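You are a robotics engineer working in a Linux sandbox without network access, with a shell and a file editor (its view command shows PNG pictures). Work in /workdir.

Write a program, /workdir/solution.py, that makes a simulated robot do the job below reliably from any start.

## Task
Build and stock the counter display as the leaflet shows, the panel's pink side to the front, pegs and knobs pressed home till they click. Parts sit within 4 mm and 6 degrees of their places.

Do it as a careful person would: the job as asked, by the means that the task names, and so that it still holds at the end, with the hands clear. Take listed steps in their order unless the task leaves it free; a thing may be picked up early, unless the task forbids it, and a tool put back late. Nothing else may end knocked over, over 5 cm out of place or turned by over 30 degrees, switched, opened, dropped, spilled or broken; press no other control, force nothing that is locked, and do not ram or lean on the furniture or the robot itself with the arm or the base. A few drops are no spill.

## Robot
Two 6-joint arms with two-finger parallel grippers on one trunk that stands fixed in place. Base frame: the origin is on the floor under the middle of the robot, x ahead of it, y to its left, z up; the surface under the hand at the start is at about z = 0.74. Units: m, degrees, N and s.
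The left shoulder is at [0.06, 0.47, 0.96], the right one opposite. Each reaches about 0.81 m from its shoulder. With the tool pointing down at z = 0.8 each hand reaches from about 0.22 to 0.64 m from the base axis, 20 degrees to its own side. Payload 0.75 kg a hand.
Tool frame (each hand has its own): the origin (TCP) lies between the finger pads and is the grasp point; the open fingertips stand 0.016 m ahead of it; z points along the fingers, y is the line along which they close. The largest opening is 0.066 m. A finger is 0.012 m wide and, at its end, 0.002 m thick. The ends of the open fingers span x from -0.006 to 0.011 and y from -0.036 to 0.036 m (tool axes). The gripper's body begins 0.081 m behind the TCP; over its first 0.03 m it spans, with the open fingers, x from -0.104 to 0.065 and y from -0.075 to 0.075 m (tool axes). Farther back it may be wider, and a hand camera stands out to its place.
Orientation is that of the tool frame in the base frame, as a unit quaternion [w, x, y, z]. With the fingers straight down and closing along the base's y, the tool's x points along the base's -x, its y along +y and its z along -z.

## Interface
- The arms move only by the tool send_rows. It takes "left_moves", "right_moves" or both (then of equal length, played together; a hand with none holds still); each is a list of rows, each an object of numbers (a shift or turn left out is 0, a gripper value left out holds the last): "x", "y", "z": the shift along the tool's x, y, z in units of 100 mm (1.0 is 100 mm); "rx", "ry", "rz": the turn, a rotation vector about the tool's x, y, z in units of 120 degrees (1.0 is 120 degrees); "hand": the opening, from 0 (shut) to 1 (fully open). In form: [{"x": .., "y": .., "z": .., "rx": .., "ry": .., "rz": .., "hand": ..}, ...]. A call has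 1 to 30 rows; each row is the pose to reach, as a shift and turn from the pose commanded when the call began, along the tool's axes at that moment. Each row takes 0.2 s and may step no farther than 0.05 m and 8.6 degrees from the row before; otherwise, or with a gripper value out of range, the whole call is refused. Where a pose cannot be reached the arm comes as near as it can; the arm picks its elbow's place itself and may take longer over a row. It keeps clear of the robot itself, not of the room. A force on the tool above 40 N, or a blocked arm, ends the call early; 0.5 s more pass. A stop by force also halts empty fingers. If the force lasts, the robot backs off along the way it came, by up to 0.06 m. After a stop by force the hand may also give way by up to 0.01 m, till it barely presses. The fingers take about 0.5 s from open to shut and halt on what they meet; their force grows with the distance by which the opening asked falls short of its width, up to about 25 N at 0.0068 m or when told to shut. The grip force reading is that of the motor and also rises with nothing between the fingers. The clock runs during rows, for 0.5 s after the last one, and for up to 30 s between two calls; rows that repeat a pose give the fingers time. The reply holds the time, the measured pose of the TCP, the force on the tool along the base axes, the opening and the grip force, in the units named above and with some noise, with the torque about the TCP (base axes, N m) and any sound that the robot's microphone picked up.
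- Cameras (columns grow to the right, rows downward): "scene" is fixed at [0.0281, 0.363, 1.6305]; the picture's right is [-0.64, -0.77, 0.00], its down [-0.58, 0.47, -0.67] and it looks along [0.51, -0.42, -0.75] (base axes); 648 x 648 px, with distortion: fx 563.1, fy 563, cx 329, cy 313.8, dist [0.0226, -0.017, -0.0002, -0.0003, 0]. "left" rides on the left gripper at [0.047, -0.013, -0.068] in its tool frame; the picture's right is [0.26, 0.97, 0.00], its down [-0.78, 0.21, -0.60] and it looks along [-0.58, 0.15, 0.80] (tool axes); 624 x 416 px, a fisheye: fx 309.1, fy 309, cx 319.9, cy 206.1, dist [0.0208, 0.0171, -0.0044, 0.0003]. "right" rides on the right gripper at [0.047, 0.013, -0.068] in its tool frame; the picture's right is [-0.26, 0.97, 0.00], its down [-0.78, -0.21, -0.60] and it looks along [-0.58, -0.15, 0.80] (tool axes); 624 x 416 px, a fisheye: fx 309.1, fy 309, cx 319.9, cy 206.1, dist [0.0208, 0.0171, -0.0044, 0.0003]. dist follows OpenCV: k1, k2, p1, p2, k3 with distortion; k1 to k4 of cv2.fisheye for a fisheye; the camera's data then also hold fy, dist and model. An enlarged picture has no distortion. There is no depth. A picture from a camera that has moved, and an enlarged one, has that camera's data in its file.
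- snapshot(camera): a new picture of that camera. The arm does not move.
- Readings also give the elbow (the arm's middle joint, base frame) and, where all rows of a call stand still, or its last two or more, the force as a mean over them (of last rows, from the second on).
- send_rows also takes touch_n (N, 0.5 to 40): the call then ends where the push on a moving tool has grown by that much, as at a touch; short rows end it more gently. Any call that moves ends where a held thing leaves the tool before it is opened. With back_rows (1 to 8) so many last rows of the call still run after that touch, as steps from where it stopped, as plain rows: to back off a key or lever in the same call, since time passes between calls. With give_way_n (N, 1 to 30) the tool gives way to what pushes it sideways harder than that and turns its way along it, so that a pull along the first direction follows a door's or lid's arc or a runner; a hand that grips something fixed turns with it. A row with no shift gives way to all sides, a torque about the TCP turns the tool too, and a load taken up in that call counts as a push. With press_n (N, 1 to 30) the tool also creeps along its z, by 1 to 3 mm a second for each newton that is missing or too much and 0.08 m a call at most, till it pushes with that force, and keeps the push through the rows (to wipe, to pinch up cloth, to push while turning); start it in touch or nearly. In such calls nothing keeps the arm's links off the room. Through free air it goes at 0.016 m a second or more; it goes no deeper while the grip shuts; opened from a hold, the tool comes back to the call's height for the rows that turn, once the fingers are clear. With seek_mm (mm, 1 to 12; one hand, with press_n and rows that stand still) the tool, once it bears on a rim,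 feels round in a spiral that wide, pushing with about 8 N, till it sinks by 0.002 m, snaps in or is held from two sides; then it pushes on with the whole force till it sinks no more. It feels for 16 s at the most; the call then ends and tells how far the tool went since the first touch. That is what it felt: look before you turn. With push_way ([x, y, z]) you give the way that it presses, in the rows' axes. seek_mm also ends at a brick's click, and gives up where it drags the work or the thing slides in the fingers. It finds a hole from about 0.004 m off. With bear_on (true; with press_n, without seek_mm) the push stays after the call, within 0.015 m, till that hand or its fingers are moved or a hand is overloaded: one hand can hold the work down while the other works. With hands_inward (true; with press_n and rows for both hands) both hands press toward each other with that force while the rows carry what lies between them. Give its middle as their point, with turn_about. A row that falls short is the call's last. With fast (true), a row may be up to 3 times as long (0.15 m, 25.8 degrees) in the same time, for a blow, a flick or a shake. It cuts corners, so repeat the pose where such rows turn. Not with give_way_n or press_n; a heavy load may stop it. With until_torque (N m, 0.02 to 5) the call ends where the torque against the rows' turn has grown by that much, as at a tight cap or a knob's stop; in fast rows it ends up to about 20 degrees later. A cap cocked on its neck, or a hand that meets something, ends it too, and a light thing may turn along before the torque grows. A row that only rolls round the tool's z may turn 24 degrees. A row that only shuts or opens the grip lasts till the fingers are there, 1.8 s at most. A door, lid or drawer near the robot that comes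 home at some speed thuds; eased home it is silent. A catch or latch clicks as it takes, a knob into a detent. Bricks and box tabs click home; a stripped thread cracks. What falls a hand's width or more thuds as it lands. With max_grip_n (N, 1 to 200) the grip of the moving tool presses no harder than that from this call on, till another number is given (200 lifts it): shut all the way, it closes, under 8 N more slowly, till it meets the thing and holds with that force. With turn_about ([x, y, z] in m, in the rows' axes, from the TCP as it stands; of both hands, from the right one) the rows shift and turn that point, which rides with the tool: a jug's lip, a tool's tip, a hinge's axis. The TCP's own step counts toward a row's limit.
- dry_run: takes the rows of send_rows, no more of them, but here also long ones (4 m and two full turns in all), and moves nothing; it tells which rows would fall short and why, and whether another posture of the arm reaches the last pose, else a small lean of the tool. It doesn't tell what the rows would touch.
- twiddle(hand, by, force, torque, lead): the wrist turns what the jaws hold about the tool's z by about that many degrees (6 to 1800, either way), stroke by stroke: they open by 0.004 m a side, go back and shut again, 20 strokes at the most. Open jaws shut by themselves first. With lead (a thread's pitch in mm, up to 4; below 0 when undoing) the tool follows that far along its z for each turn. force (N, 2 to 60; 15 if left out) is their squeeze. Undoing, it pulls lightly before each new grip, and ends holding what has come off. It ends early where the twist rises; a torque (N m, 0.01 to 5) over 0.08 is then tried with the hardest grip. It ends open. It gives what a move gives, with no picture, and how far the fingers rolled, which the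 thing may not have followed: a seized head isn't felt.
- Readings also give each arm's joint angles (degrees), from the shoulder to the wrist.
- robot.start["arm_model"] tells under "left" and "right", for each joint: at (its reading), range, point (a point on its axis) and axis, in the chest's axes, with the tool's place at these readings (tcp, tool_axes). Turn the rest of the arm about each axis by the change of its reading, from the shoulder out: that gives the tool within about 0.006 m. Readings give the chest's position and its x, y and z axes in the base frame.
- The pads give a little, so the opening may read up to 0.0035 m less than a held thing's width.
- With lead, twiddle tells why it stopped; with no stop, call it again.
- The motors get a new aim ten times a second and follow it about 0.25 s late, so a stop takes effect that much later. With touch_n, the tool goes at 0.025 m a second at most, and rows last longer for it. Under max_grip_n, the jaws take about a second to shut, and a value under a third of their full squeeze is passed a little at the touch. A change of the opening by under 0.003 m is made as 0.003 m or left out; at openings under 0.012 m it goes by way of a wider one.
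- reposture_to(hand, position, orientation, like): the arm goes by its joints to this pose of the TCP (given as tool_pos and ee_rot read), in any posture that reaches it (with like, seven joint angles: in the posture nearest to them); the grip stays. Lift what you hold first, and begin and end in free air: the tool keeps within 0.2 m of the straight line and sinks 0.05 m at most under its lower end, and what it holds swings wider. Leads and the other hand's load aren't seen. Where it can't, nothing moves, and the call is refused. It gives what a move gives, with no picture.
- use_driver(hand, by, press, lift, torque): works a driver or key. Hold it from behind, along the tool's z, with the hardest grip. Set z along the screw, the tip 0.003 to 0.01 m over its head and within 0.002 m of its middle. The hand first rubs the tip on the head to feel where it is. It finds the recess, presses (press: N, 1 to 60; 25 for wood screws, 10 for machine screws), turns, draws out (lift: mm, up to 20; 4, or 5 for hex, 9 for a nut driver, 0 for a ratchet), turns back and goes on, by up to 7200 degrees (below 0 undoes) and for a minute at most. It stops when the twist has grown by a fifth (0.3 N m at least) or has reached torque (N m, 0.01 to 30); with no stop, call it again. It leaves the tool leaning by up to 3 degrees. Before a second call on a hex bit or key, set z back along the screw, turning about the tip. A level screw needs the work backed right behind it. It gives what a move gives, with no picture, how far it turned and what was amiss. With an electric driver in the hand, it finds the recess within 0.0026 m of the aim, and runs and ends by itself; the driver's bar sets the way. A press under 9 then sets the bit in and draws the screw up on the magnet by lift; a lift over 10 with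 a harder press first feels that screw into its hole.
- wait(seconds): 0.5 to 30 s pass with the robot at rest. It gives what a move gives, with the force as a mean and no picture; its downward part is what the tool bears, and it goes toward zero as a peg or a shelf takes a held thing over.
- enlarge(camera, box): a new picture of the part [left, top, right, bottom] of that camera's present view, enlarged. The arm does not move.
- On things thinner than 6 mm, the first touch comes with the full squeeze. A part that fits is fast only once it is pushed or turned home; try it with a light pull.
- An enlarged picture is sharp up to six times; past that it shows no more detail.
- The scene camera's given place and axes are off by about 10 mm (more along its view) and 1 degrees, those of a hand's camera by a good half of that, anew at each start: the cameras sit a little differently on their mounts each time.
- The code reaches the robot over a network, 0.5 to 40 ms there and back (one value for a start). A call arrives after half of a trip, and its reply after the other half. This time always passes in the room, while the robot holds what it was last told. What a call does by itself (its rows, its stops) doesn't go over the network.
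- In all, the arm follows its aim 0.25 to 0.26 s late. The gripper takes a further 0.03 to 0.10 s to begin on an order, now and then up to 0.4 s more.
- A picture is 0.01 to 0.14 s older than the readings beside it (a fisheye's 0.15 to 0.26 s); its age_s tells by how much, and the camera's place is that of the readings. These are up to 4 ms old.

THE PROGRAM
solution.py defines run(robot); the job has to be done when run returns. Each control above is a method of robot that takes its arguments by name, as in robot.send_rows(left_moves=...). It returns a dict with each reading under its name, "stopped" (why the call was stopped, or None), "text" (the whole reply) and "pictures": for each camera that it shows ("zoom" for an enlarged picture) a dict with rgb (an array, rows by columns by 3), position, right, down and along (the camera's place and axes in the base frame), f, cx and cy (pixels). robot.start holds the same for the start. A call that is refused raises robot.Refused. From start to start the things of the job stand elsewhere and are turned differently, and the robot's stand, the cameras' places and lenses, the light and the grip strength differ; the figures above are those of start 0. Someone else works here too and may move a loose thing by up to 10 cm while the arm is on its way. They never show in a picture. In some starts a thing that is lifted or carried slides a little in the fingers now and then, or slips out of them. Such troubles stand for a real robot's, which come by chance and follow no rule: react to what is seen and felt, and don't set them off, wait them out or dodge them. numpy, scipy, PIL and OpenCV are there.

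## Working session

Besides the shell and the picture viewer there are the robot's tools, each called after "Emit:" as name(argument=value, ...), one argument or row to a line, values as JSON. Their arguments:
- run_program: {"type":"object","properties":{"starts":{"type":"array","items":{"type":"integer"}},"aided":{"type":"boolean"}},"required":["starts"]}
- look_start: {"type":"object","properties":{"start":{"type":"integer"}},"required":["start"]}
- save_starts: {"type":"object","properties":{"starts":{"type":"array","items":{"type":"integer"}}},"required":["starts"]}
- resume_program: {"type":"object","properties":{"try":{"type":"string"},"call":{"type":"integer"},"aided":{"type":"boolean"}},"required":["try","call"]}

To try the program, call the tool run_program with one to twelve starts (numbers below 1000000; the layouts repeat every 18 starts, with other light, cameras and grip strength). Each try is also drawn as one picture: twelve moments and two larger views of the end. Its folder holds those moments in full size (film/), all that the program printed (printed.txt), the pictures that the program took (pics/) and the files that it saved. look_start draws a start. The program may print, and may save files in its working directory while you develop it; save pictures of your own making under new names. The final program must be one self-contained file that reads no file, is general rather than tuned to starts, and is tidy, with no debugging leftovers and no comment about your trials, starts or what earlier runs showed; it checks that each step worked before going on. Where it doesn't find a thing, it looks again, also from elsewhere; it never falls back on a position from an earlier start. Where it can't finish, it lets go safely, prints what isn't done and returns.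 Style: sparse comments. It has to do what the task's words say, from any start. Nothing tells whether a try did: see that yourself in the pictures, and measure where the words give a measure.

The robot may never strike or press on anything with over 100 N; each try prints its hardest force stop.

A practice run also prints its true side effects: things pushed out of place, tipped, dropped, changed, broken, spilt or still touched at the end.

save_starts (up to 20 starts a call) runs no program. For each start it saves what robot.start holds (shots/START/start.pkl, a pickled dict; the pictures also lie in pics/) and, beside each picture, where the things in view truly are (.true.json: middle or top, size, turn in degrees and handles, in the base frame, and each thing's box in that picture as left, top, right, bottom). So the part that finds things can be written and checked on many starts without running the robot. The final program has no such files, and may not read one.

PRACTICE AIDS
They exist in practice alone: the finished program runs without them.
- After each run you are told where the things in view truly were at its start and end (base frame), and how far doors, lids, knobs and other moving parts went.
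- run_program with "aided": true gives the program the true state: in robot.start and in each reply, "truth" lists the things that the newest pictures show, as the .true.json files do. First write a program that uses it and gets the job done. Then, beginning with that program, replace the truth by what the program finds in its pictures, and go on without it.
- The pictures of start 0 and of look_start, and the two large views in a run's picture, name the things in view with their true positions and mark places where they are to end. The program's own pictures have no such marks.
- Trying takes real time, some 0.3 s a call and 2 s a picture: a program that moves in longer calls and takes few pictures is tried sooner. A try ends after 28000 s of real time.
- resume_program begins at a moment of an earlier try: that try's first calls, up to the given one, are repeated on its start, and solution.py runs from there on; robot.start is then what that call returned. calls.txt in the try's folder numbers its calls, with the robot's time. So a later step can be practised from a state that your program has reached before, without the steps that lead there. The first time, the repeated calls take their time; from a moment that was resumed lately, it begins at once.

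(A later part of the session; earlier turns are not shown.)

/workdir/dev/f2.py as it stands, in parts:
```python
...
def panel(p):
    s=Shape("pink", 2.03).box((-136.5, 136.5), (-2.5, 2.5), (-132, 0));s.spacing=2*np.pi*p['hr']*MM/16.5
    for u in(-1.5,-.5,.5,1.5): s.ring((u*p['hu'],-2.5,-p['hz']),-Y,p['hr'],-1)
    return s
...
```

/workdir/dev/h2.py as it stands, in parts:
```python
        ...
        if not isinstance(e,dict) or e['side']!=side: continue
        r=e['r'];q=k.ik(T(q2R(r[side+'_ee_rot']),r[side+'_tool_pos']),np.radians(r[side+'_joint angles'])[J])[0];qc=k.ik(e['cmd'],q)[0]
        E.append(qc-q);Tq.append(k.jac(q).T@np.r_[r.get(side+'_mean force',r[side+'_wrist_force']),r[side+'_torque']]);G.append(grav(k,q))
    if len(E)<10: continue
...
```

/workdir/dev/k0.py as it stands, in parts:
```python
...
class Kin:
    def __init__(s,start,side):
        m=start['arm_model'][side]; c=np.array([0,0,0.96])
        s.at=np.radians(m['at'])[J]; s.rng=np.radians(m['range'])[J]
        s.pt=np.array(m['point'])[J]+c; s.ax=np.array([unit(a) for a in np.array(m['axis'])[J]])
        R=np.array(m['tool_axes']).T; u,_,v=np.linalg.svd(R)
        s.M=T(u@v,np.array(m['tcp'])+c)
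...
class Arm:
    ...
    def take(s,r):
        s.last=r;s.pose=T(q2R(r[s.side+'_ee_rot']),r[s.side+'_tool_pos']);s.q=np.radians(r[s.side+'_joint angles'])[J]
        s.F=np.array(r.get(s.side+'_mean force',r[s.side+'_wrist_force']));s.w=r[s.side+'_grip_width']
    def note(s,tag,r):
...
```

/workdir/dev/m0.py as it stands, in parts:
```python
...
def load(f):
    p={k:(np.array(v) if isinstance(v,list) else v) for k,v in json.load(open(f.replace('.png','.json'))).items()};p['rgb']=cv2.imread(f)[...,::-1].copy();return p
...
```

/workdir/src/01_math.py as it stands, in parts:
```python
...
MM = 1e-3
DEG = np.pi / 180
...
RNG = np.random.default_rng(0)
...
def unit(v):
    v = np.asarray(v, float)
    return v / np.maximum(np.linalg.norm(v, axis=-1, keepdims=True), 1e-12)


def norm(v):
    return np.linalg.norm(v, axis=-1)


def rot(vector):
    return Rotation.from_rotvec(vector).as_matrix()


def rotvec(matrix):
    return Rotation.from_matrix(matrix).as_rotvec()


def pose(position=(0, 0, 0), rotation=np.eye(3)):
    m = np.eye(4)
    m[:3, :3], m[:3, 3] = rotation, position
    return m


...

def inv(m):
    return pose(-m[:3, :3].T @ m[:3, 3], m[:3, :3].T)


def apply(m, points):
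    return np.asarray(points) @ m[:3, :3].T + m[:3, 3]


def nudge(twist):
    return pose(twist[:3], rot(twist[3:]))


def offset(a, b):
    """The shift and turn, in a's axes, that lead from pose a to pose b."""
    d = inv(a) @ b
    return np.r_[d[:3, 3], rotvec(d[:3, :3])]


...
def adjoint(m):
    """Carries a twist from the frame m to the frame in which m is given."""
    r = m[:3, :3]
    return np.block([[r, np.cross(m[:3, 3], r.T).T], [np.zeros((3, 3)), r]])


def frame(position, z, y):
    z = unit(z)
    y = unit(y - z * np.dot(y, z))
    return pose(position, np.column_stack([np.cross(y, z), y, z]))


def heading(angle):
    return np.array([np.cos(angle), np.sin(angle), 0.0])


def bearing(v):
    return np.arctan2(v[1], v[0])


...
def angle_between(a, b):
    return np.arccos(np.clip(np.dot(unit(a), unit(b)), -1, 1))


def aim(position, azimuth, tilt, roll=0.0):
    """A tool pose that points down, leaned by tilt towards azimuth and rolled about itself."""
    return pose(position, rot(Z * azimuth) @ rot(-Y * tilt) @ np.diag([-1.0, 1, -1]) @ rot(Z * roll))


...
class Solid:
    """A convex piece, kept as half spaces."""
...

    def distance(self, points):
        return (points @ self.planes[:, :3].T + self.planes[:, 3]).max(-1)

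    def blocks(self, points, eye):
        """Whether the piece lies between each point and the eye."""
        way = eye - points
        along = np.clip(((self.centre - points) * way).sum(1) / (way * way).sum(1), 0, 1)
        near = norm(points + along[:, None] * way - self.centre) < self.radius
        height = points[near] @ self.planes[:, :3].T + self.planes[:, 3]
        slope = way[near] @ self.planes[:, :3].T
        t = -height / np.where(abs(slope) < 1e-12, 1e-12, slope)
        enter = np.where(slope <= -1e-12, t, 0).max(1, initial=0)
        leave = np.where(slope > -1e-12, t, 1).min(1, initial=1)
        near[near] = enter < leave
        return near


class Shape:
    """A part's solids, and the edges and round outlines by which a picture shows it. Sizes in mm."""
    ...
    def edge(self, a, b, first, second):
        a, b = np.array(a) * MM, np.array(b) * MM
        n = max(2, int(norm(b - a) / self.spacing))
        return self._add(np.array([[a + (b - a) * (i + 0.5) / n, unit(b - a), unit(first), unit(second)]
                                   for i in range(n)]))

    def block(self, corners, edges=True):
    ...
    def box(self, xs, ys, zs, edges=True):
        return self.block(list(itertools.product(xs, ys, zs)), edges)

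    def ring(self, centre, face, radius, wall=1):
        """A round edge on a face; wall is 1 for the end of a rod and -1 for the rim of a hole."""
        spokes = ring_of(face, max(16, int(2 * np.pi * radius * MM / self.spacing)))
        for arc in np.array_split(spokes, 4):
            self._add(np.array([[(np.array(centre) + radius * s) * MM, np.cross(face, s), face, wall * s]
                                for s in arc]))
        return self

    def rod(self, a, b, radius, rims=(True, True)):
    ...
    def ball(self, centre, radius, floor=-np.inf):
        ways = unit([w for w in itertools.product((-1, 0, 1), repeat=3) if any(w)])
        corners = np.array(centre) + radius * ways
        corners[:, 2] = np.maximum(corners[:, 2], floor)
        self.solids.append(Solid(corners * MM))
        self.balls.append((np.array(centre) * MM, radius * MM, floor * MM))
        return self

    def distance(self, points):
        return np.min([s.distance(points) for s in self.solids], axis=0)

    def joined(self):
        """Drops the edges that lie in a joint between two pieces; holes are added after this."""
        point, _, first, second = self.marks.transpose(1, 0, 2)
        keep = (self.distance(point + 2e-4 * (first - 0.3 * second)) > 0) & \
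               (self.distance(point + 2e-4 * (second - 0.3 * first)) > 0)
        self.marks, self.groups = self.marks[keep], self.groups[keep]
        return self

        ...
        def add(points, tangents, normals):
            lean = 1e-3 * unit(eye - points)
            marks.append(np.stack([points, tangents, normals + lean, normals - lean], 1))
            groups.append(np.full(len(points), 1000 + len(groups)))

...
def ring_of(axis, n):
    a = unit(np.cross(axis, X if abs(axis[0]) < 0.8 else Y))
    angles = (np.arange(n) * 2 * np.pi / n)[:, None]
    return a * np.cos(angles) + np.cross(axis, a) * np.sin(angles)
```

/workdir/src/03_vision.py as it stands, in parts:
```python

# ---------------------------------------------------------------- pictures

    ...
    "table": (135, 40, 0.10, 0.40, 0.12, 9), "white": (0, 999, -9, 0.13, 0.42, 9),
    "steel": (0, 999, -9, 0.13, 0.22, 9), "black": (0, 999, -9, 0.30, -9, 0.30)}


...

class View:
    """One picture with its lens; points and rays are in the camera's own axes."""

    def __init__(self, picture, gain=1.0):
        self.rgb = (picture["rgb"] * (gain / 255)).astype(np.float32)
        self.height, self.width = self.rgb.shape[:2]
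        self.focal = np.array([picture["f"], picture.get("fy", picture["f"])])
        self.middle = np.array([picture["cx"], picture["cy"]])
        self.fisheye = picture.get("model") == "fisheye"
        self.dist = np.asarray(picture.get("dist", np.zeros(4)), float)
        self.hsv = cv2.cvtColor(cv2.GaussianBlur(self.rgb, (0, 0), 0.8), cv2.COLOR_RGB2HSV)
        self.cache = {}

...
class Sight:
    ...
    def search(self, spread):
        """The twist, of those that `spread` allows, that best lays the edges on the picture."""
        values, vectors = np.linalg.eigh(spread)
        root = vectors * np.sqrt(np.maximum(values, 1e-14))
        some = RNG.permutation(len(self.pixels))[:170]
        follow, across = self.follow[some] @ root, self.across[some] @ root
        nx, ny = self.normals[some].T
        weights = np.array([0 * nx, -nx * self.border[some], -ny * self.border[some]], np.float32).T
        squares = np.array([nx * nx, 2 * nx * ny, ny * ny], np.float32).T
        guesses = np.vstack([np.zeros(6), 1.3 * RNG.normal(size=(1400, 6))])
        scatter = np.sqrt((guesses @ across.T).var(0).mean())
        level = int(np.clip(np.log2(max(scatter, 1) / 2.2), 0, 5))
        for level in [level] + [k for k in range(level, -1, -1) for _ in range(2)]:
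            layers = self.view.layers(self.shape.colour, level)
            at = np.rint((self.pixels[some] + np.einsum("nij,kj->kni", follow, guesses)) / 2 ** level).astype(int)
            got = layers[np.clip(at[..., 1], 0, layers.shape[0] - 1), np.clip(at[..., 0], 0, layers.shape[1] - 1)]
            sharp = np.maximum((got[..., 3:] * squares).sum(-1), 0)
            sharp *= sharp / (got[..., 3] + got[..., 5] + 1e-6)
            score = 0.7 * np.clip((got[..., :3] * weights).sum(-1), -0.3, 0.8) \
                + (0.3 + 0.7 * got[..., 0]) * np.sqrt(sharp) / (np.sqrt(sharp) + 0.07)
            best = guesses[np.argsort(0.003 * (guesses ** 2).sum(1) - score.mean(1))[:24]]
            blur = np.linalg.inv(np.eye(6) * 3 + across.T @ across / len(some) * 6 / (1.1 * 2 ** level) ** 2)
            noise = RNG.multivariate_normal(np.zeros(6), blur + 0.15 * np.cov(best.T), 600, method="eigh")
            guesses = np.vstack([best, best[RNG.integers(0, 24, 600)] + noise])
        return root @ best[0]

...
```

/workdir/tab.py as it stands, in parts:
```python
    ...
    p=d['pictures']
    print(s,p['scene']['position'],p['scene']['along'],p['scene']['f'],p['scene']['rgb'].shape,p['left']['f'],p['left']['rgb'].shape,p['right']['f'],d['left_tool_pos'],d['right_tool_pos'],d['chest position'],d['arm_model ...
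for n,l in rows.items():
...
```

```bash
cd /workdir; python3 - <<'E'
s=open('src/01_math.py').read()
s=s.replace('''def pose(position=(0, 0, 0), rotation=np.eye(3)):
    m = np.eye(4)
    m[:3, :3], m[:3, 3] = rotation, position
    return m
''','''def pose(position=(0, 0, 0), rotation=np.eye(3)):
    m = np.zeros(np.broadcast_shapes(np.shape(position)[:-1], np.shape(rotation)[:-2]) + (4, 4))
    m[..., :3, :3], m[..., :3, 3], m[..., 3, 3] = rotation, position, 1
    return m
''')
s=s.replace('''def inv(m):
    return pose(-m[:3, :3].T @ m[:3, 3], m[:3, :3].T)


def apply(m, points):
    return np.asarray(points) @ m[:3, :3].T + m[:3, 3]
''','''def spin(axis, angles):
    """Rotation matrices about one of the coordinate axes."""
    i, j = (axis + 1) % 3, (axis + 2) % 3
    m = np.zeros(np.shape(angles) + (3, 3))
    m[..., axis, axis] = 1
    m[..., i, i] = m[..., j, j] = np.cos(angles)
    m[..., j, i], m[..., i, j] = np.sin(angles), -np.sin(angles)
    return m


def inv(m):
    back = np.swapaxes(m[..., :3, :3], -1, -2)
    return pose(-(back @ m[..., :3, 3:])[..., 0], back)


def apply(m, points):
    if np.ndim(points) == 1:
        return m[..., :3, :3] @ np.asarray(points) + m[..., :3, 3]
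    return np.asarray(points) @ np.swapaxes(m[..., :3, :3], -1, -2) + m[..., None, :3, 3]
''')
s=s.replace('''    y = unit(y - z * np.dot(y, z))
    return pose(position, np.column_stack([np.cross(y, z), y, z]))
''','''    y = unit(y - z * (y * z).sum(-1, keepdims=True))
    return pose(position, np.stack(np.broadcast_arrays(np.cross(y, z), y, z), -1))


def between(a, b, shares):
    """Poses on the straight way from a to b."""
    shares = np.asarray(shares, float)[:, None]
    return pose(a[:3, 3] + shares * (b - a)[:3, 3], a[:3, :3] @ rot(shares * offset(a, b)[3:]))


def alignment(a, b):
    """The smallest rotation that takes direction a to direction b."""
    return rot(unit(np.cross(a, b) + 1e-9 * np.cross(a, (0.3, 0.5, 0.8))) * angle_between(a, b))


def grid(*axes):
    return np.stack(np.meshgrid(*axes, indexing="ij"), -1).reshape(-1, len(axes))


def variances(shift, twist):
    """A covariance from spreads in mm and degrees."""
    return np.diag(np.r_[np.ones(3) * shift * MM, np.ones(3) * twist * DEG] ** 2)
''')
s=s.replace('''    return np.array([np.cos(angle), np.sin(angle), 0.0])
''','''    return np.stack([np.cos(angle), np.sin(angle), np.zeros(np.shape(angle))], -1)
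''')
s=s.replace("    return np.arctan2(v[1], v[0])","    return np.arctan2(v[..., 1], v[..., 0])")
s=s.replace("    return np.arccos(np.clip(np.dot(unit(a), unit(b)), -1, 1))","    return np.arccos(np.clip((unit(a) * unit(b)).sum(-1), -1, 1))")
s=s.replace("rot(Z * azimuth) @ rot(-Y * tilt) @ np.diag([-1.0, 1, -1]) @ rot(Z * roll))","spin(2, azimuth) @ spin(1, np.pi - tilt) @ spin(2, roll))")
s=s.replace('''    def distance(self, points):
        return np.min([s.distance(points) for s in self.solids], axis=0)
''','''    def distance(self, points):
        return np.min([s.distance(points) for s in self.solids], axis=0)

    def beads(self):
        """Small spheres (x, y, z, radius) that stand in for the shape while it is carried."""
        beads = [np.r_[centre, radius] for centre, radius, _ in self.balls]
        for a, b, radius in self.rods:
            beads += [np.r_[c, radius] for c in np.linspace(a, b, int(norm(b - a) / radius) + 2)[1:-1]]
        for solid in self.solids:
            on = abs(solid.corners @ solid.planes[:, :3].T + solid.planes[:, 3]) < 1e-7
            for i, j in itertools.combinations(range(len(on)), 2):
                a, b = solid.corners[[i, j]]
                if (on[i] & on[j]).sum() > 1:
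                    beads += [np.r_[c, 0] for c in np.linspace(a, b, int(norm(b - a) / 0.012) + 2)]
        beads = np.array(beads)
        return beads[np.unique((beads / 0.004).round(), axis=0, return_index=True)[1]]
''')
open('src/01_math.py','w').write(s)
E
cat > src/02_parts.py <<'E'

# ---------------------------------------------------------------- the parts (mm)

BASE_HEIGHT, SOCKET_U, SOCKET_V = 34.0, 141.7, 48.0
WELLS, WELL_V, WELL_DEPTH = (-75.0, 0.0, 75.0), -40.0, 12.0
POST_HEIGHT, TENON_X, TENON_LENGTH = 180.0, 4.0, 30.0
PANEL_HEIGHT, HEADER_HEIGHT = 131.0, 50.0
HOLES, HOLE_DROP = (-96.0, -32.0, 32.0, 96.0), 16.5
CARD_HOLE = 14.5
KNOB_FLAT = 11.0


def base_shape():
    """x runs along the base, y to its rear; the origin is the middle of its top."""
    shape = Shape("white", 2.0).box((-165, 165), (-75, 75), (-BASE_HEIGHT, 0))
    for u in (-SOCKET_U, SOCKET_U):
        for a, b in ((X, Y), (Y, -X), (-X, -Y), (-Y, X)):
            middle = np.array([u, SOCKET_V, 0]) + 8.0 * a
            shape.edge(middle - 8.0 * b, middle + 8.0 * b, Z, -a)
    for u in WELLS:
        shape.ring((u, WELL_V, 0), Z, 22.0, -1)
    return shape


def post_shape():
    """x is the way the groove opens; the origin is the foot of the dowel."""
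    foot = -POST_HEIGHT
    shape = Shape("wood", 1.5).box((-8, 8), (-11, 11), (foot, 0))
    for s in (-1, 1):
        shape.block([(x, s * y, z) for x in (8, 15.7) for y, z in ((11, 0), (4.5, 0), (3, -4), (3, foot), (11, foot))])
    shape.box((TENON_X - 7.5, TENON_X + 7.5), (-7.5, 7.5), (foot - TENON_LENGTH, foot))
    return shape.joined().rod((0, 0, 0), (0, 0, 8), 3.0, (False, False)).ring((0, 0, 9.5), Z, 2.3)


def panel_shape():
    """x runs along the panel, y to its rear; the origin is the middle of its top edge."""
    shape = Shape("pink", 1.5).box((-136.5, 136.5), (-2.5, 2.5), (-PANEL_HEIGHT, 0))
    for u in HOLES:
        shape.ring((u, -2.5, -HOLE_DROP), -Y, 3.3, -1)
    return shape


def header_shape():
    return Shape("white", 2.0).box((-136.5, 136.5), (-2.5, 2.5), (-HEADER_HEIGHT, 0))


def peg_shape():
    """z runs towards the stub; the origin is the face of the collar that meets the panel."""
    shape = Shape("steel", 0.7).rod((0, 0, -3), (0, 0, 0), 9.5).rod((0, 0, -43), (0, 0, -3), 4.75, (False, False))
    return shape.rod((0, 0, 0), (0, 0, 4.5), 3.8, (False, False)).ball((0, 0, -46.5), 5.8)


def card_shape(colour):
    """y runs to the card's back; the origin is the middle of its hole."""
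    shape = Shape(colour, 1.0).box((-24, 24), (-1, 1), (CARD_HOLE - 82, CARD_HOLE))
    shape.box((-28, 28), (-5, 5), (CARD_HOLE - 72, CARD_HOLE - 42), edges=False).joined()
    return shape.ring((0, -1, 0), -Y, 7.5, -1).ring((0, 1, 0), Y, 7.5, -1)


def knob_shape():
    """The origin is the middle of the ball; the hole opens towards -z."""
    return Shape("pink", 1.0).ball((0, 0, 0), 14, -KNOB_FLAT)


def tub_shape(colour):
    """The origin is the middle of the lid's top."""
    shape = Shape(colour, 1.0).rod((0, 0, -9), (0, 0, 0), 21)
    shape.solids.append(Solid([(z * Z + 20 * s) * MM for z in (-42, -9) for s in ring_of(Z, 12)]))
    return shape


def fingers_shape(width):
    """The fingers' outline as the hand's own camera sees it, in the tool frame."""
    shape = Shape("finger", 0.8)
    corners = np.array([(13.5, 12.0, -8), (8.7, 1.5, 16), (8.7, 0, 16), (-1.1, -0.15, 15.65), (-11.8, 2.8, -14)])
    front, back, inner, outer = (1, 0, 0.35), (-1, 0, 0.33), (0, -1, -0.08), (0, 1, 0.3)
    for side in (-1, 1):
        flip = np.array([1, side, 1])
        line = (corners + Y * width / MM / 2) * flip
        for i, (first, second) in enumerate(((front, outer), (front, Z), (inner, Z), (inner, back))):
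            shape.edge(line[i], line[i + 1], flip * first, flip * second)
    return shape


def finger_beads():
    """Spheres that fill one finger, whose tip's inner face lies at y = 0."""
    beads = []
    for z in (15, 12, 8.5, 4, -1.5, -8, -16, -26, -38, -50, -64):
        left, right = np.interp(z, (-64, -52, -14, 16), (-22, -29, -11.8, -1.1)), np.interp(z, (-64, -52, -35, 16), (22, 33, 21, 8.7))
        inner, outer = 0.094 * (16 - z), np.interp(z, (-64, -40, -8, 16), (28, 24, 12, 1.5))
        radius = (outer - inner) / 2
        count = int((right - left) / max(1.6 * radius, 3.5)) + 1
        beads += [(x, inner + radius, z, radius) for x in np.linspace(left + radius, right - radius, count)]
    return np.array(beads) * MM


def palm_beads(side):
    """Spheres that fill the gripper's body, both cameras and the wrist."""
    beads = [(x, y, -84, 15) for x in (-8, 5) for y in np.linspace(-64, 64, 9)]
    beads += [(x, 0, -110, 27) for x in (-18, 0)] + [(-52, 0, -122, 17), (26, 0, -94, 14)]
    beads += [(x, y, z, 15) for x, z in ((-72, -123), (-78, -108), (-93, -115), (-94, -105)) for y in (-10, 10)]
    beads += [(55, -15 * side, -77, 13), (38, -10 * side, -84, 9), (0, 0, -150, 40), (0, 0, -195, 36)]
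    return np.array(beads) * MM
E
cat > src/04_belief.py <<'E'

# ---------------------------------------------------------------- what is believed

class Belief:
    """One Gaussian over small corrections to every uncertain pose and joint."""

    def __init__(self, size=270):
        self.cov = np.zeros((size, size))
        self.members = []

    def enrol(self, member, count):
        first = self.members[-1].slot.stop if self.members else 0
        self.members.append(member)
        return slice(first, first + count)

    def reset(self, slot, cov):
        self.cov[slot], self.cov[:, slot] = 0, 0
        self.cov[slot, slot] = cov

    def rewrite(self, slot, rows):
        self.cov[slot] = rows @ self.cov
        self.cov[:, slot] = self.cov @ rows.T

    def learn(self, rows, info, pull, floor):
        shared = self.cov @ rows.T
        gain = shared @ np.linalg.inv(np.eye(len(rows)) + info @ (rows @ shared + floor))
        self.cov -= gain @ info @ shared.T
        self.cov = (self.cov + self.cov.T) / 2
        step = gain @ pull
        for member in self.members:
            member.correct(step[member.slot])

    def save(self):
        return self.cov.copy(), [(member, dict(vars(member))) for member in self.members]

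    def restore(self, saved):
        self.cov = saved[0].copy()
        for member, state in saved[1]:
            vars(member).update(state)


class Body:
    """An uncertain pose, given in the room or in another body."""

    def __init__(self, belief, name, shape=None):
        self.belief, self.name, self.shape = belief, name, shape
        self.slot = belief.enrol(self, 6)
        self.parent, self.local, self.known = None, np.eye(4), False
        self.beads = shape.beads() if shape else None

    @property
    def pose(self):
        return self.parent.pose @ self.local if self.parent else self.local

    @property
    def position(self):
        return self.pose[:3, 3]

    def correct(self, step):
        if step.any():
            self.local = self.local @ nudge(step)

    def slope(self):
        """How this body's twist in the room follows the belief's corrections."""
        rows = self.parent.slope() if self.parent else np.zeros((6, len(self.belief.cov)))
        rows[:, self.slot] += adjoint(self.pose)
        return rows

    def slope_from(self, other):
        return adjoint(inv(self.pose)) @ (self.slope() - (other.slope() if other else 0))

    def put(self, place, cov, parent=None, about=None):
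        """Starts afresh at a pose in the room; cov is given in the frame `about`."""
        self.parent, self.known = parent, True
        self.local = inv(parent.pose) @ place if parent else place
        self.belief.reset(self.slot, 0)
        self.loosen(cov, about)

    def loosen(self, cov, about=None):
        carry = np.eye(6) if about is None else adjoint(inv(self.pose) @ about)
        self.belief.cov[self.slot, self.slot] += carry @ cov @ carry.T

    def attach(self, parent):
        place = self.pose
        self.belief.rewrite(self.slot, self.slope_from(parent))
        self.parent, self.local = parent, inv(parent.pose) @ place if parent else place

    def doubt(self, other, point=(0, 0, 0)):
        """The covariance of a point of this body against another body, in the room's axes."""
        rows = self.pose[:3, :3] @ (adjoint(inv(pose(point))) @ self.slope_from(other))[:3]
        return rows @ self.belief.cov @ rows.T
E
cat > src/05_arm.py <<'E'

# ---------------------------------------------------------------- an arm

UPPER, FOREARM, HAND = np.array([0.05955, 0, 0.3]), 0.3, 0.2
LIMITS = np.array([[-170, -100, 12, -165, 10, -170], [170, 68, 170, 165, 122, 170]]) * DEG
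SAG = np.array([0, 1.44, 0.7, 5, 3.2, 5]) * DEG
FRICTION = np.array([0.13, 0.47, 0.35, 0.15, 0.2, 0.18]) * DEG
LOAD_FRICTION = np.array([0, 0.66, 0.1, 0, 0, 0]) * DEG
STIFFNESS = np.array([200, 200, 400, 56, 88, 56])
WANDER = variances(0.5, 0.12)
OPENING = 0.066
FINGER = finger_beads()


class Arm:
    """Kinematics and their errors. Joint angles are the motors' own unless they are called true."""

    def __init__(self, belief, side, start):
        self.belief, self.side, self.sign = belief, side, 1 if side == "left" else -1
        self.shoulder = np.add(start["arm_model"][side]["point"][1], start["chest position"])
        self.slot = belief.enrol(self, 12)
        self.errors = np.zeros(12)  # each joint's offset, then its give under weight
        belief.reset(self.slot, np.diag((np.array([0.4, 0.4, 0.4, 1.5, 1.5, 2.2, 0, 0.3, 0.5, 4, 4, 4]) * DEG) ** 2))
        self.palm = palm_beads(self.sign)
        self.load = None
        self.read(start)
        self.command, self.drift, self.in_step = self.flange(self.joints), np.zeros(6), False
        self.tool, self.camera = Body(belief, side + " tool"), Body(belief, side)
        self.tool.put(self.pose, WANDER, self)
        self.mount = inv(self.command) @ camera_pose(start["pictures"][side])
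        self.camera.put(self.tool.pose @ self.mount, variances(np.array([3.2, 3.2, 6.5]), 0.35), self.tool)

    def read(self, reply):
        w, x, y, z = reply[self.side + "_ee_rot"]
        reading = pose(reply[self.side + "_tool_pos"], Rotation.from_quat([x, y, z, w]).as_matrix())
        angles = np.delete(reply[self.side + "_joint angles"], 2) * DEG
        reading[:3, :3] = between(reading, self.flange(angles), [0.4])[0, :3, :3]
        self.joints = self.refine(angles, reading)
        self.width = reply[self.side + "_grip_width"]
        self.force = np.array(reply.get(self.side + "_mean force", reply[self.side + "_wrist_force"]))

    def refine(self, joints, reading):
        """The joints near the given ones that lead to a pose that was read."""
        for _ in range(2):
            now = self.flange(joints)
            miss = np.r_[(reading - now)[:3, 3], rotvec(reading[:3, :3] @ now[:3, :3].T)]
            slope = self.jacobian(joints)
            joints = joints + np.linalg.solve(slope.T @ slope + 1e-5 * np.eye(6), slope.T @ miss)
        return joints

    def chain(self, q):
        """The points and directions of the six axes, and the tool's pose."""
        r1 = spin(2, -q[..., 0])
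        r2 = r1 @ spin(1, q[..., 1])
        r3 = r2 @ spin(1, q[..., 2])
        r5 = r3 @ spin(2, -q[..., 3]) @ spin(1, q[..., 4])
        elbow = self.shoulder + r2 @ UPPER
        wrist = elbow + FOREARM * r3[..., 2]
        shoulder = np.broadcast_to(self.shoulder, elbow.shape)
        points = np.stack([shoulder, shoulder, elbow, wrist, wrist, wrist], -2)
        axes = np.stack([-r1[..., 2], r1[..., 1], r1[..., 1], -r3[..., 2], r5[..., 1], -r5[..., 2]], -2)
        return points, axes, pose(wrist + HAND * r5[..., 2], r5 @ spin(2, -q[..., 5]))

    def flange(self, q):
        return self.chain(q)[2]

    def jacobian(self, q, point=None):
        points, axes, tool = self.chain(q)
        return np.vstack([np.cross(axes, (tool[:3, 3] if point is None else point) - points).T, axes.T])

    def weight(self, q):
        """The torque of the arm's own weight about each joint, in a measure of its own."""
        points, axes, tool = self.chain(q)
        masses = (points[..., 2, :], 1.0, 2), (points[..., 3, :], 0.7, 5), (apply(tool, (-0.012, 0, -0.12)), 1.0, 6)
        return sum(mass * (np.arange(6) < n) * (axes * np.cross(at[..., None, :] - points, -Z)).sum(-1)
                   for at, mass, n in masses)

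    def true(self, q):
        return q + self.errors[:6] + self.errors[6:] * self.weight(q)

    @property
    def pose(self):
        return self.flange(self.true(self.joints))

    def slope(self):
        rows = np.zeros((6, len(self.belief.cov)))
        turns = self.jacobian(self.true(self.joints), np.zeros(3))
        rows[:, self.slot] = np.hstack([turns, turns * self.weight(self.joints)])
        return rows

    def correct(self, step):
        self.errors = self.errors + step

    def wander(self, since):
        """Lets the part of the tool's error that no joint explains change with the way gone."""
        keep = np.exp(-abs(self.joints - since).sum() / 1.2)
        self.belief.rewrite(self.tool.slot, keep * np.eye(len(self.belief.cov))[self.tool.slot])
        self.tool.local = nudge(keep * offset(np.eye(4), self.tool.local))
        self.tool.loosen((1 - keep ** 2) * WANDER)

    def tool_at(self, q):
        return self.flange(self.true(q)) @ self.tool.local

    def solve(self, goal):
        """The joints that bring the tool to its true poses, and the slack (reachable if positive)."""
        goal = goal @ inv(self.tool.local)
        way = goal[..., :3, 3] - HAND * goal[..., :3, 2] - self.shoulder
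        upper, crank, span = norm(UPPER), np.arctan2(UPPER[0], UPPER[2]), norm(way)
        bend = np.arccos(np.clip((span ** 2 - upper ** 2 - FOREARM ** 2) / (2 * upper * FOREARM), -1, 1))
        q1, q3 = -bearing(way), bend + crank
        q2 = np.arctan2(norm(way[..., :2]), way[..., 2]) - crank \
            - np.arctan2(FOREARM * np.sin(bend), upper + FOREARM * np.cos(bend))
        r = spin(1, -q2 - q3) @ spin(2, q1) @ goal[..., :3, :3]
        true = np.stack([q1, q2, q3, -bearing(r[..., :2, 2]), np.arccos(np.clip(r[..., 2, 2], -1, 1)),
                         -np.arctan2(r[..., 2, 1], -r[..., 2, 0])], -1)
        q = 2 * true - self.true(true)
        slack = np.minimum(q - LIMITS[0], LIMITS[1] - q).min(-1)
        return q, np.minimum(slack, (upper + FOREARM - 0.002 - span) / 0.06)

    def play(self, q):
        return FRICTION + LOAD_FRICTION * abs(self.weight(q))

    def rest(self, q):
        """The command under which the joints stay at q without leaning on their friction."""
        return q - SAG * self.weight(q) + self.drift

    def give(self, q, force):
        """What the command has to add for the tool to push with a force."""
        return self.jacobian(q)[:3].T @ force / STIFFNESS

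    def hand_beads(self, width):
        finger = FINGER + [0, width / 2, 0, 0]
        return np.vstack([finger, finger * [1, -1, 1, 1], self.palm])

    def beads(self, q, width=None, load=None):
        """Centres and radii of spheres that fill the arm and, if given, spheres that ride on the tool."""
        points, _, tool = self.chain(self.true(q))
        hand = self.hand_beads(self.width if width is None else width)
        hand = hand if load is None else np.vstack([hand, load])
        shoulder, elbow, wrist = (points[..., k:k + 1, :] for k in (1, 2, 3))
        links = [shoulder + np.linspace(0, 1, 5)[:, None] * (elbow - shoulder),
                 elbow + np.linspace(0.12, 0.9, 8)[:, None] * (wrist - elbow)]
        centres = np.concatenate(links + [apply(tool @ self.tool.local, hand[:, :3])], -2)
        return centres, np.r_[0.07, 0.06, 0.06, 0.065, 0.05, [0.038] * 8, hand[:, 3]]

    def load_beads(self):
        if self.load:
            return np.column_stack([apply(self.load.local, self.load.beads[:, :3]), self.load.beads[:, 3]])
E
python3 - <<'E'
s=open('/workdir/src/03_vision.py').read()
s=s.replace('''    "steel": (0, 999, -9, 0.13, 0.22, 9), "black": (0, 999, -9, 0.30, -9, 0.30)}
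''','''    "steel": (0, 999, -9, 0.13, 0.22, 9), "black": (0, 999, -9, 0.16, -9, 9), "finger": (0, 999, -9, 9, -9, 0.26)}
''')
s=s.replace('''class View:
''','''def camera_pose(picture):
    u, _, v = np.linalg.svd(np.column_stack([picture["right"], picture["down"], picture["along"]]))
    return pose(picture["position"], u @ v)


class View:
''')
s=s.replace('''        self.rgb = (picture["rgb"] * (gain / 255)).astype(np.float32)
''','''        self.rgb = np.minimum(picture["rgb"] * (gain / 255), np.min(gain)).astype(np.float32)
''')
s=s.replace('''        guesses = np.vstack([np.zeros(6), 1.3 * RNG.normal(size=(1400, 6))])
        scatter = np.sqrt((guesses @ across.T).var(0).mean())
''','''        scatter = 1.3 * np.sqrt((across ** 2).sum(1).mean())
        if scatter < 1.5:
            return np.zeros(6)
        guesses = np.vstack([np.zeros(6), 1.3 * RNG.normal(size=(1400, 6))])
''')
open('/workdir/src/03_vision.py','w').write(s)
E
```

```text
(no output)
```

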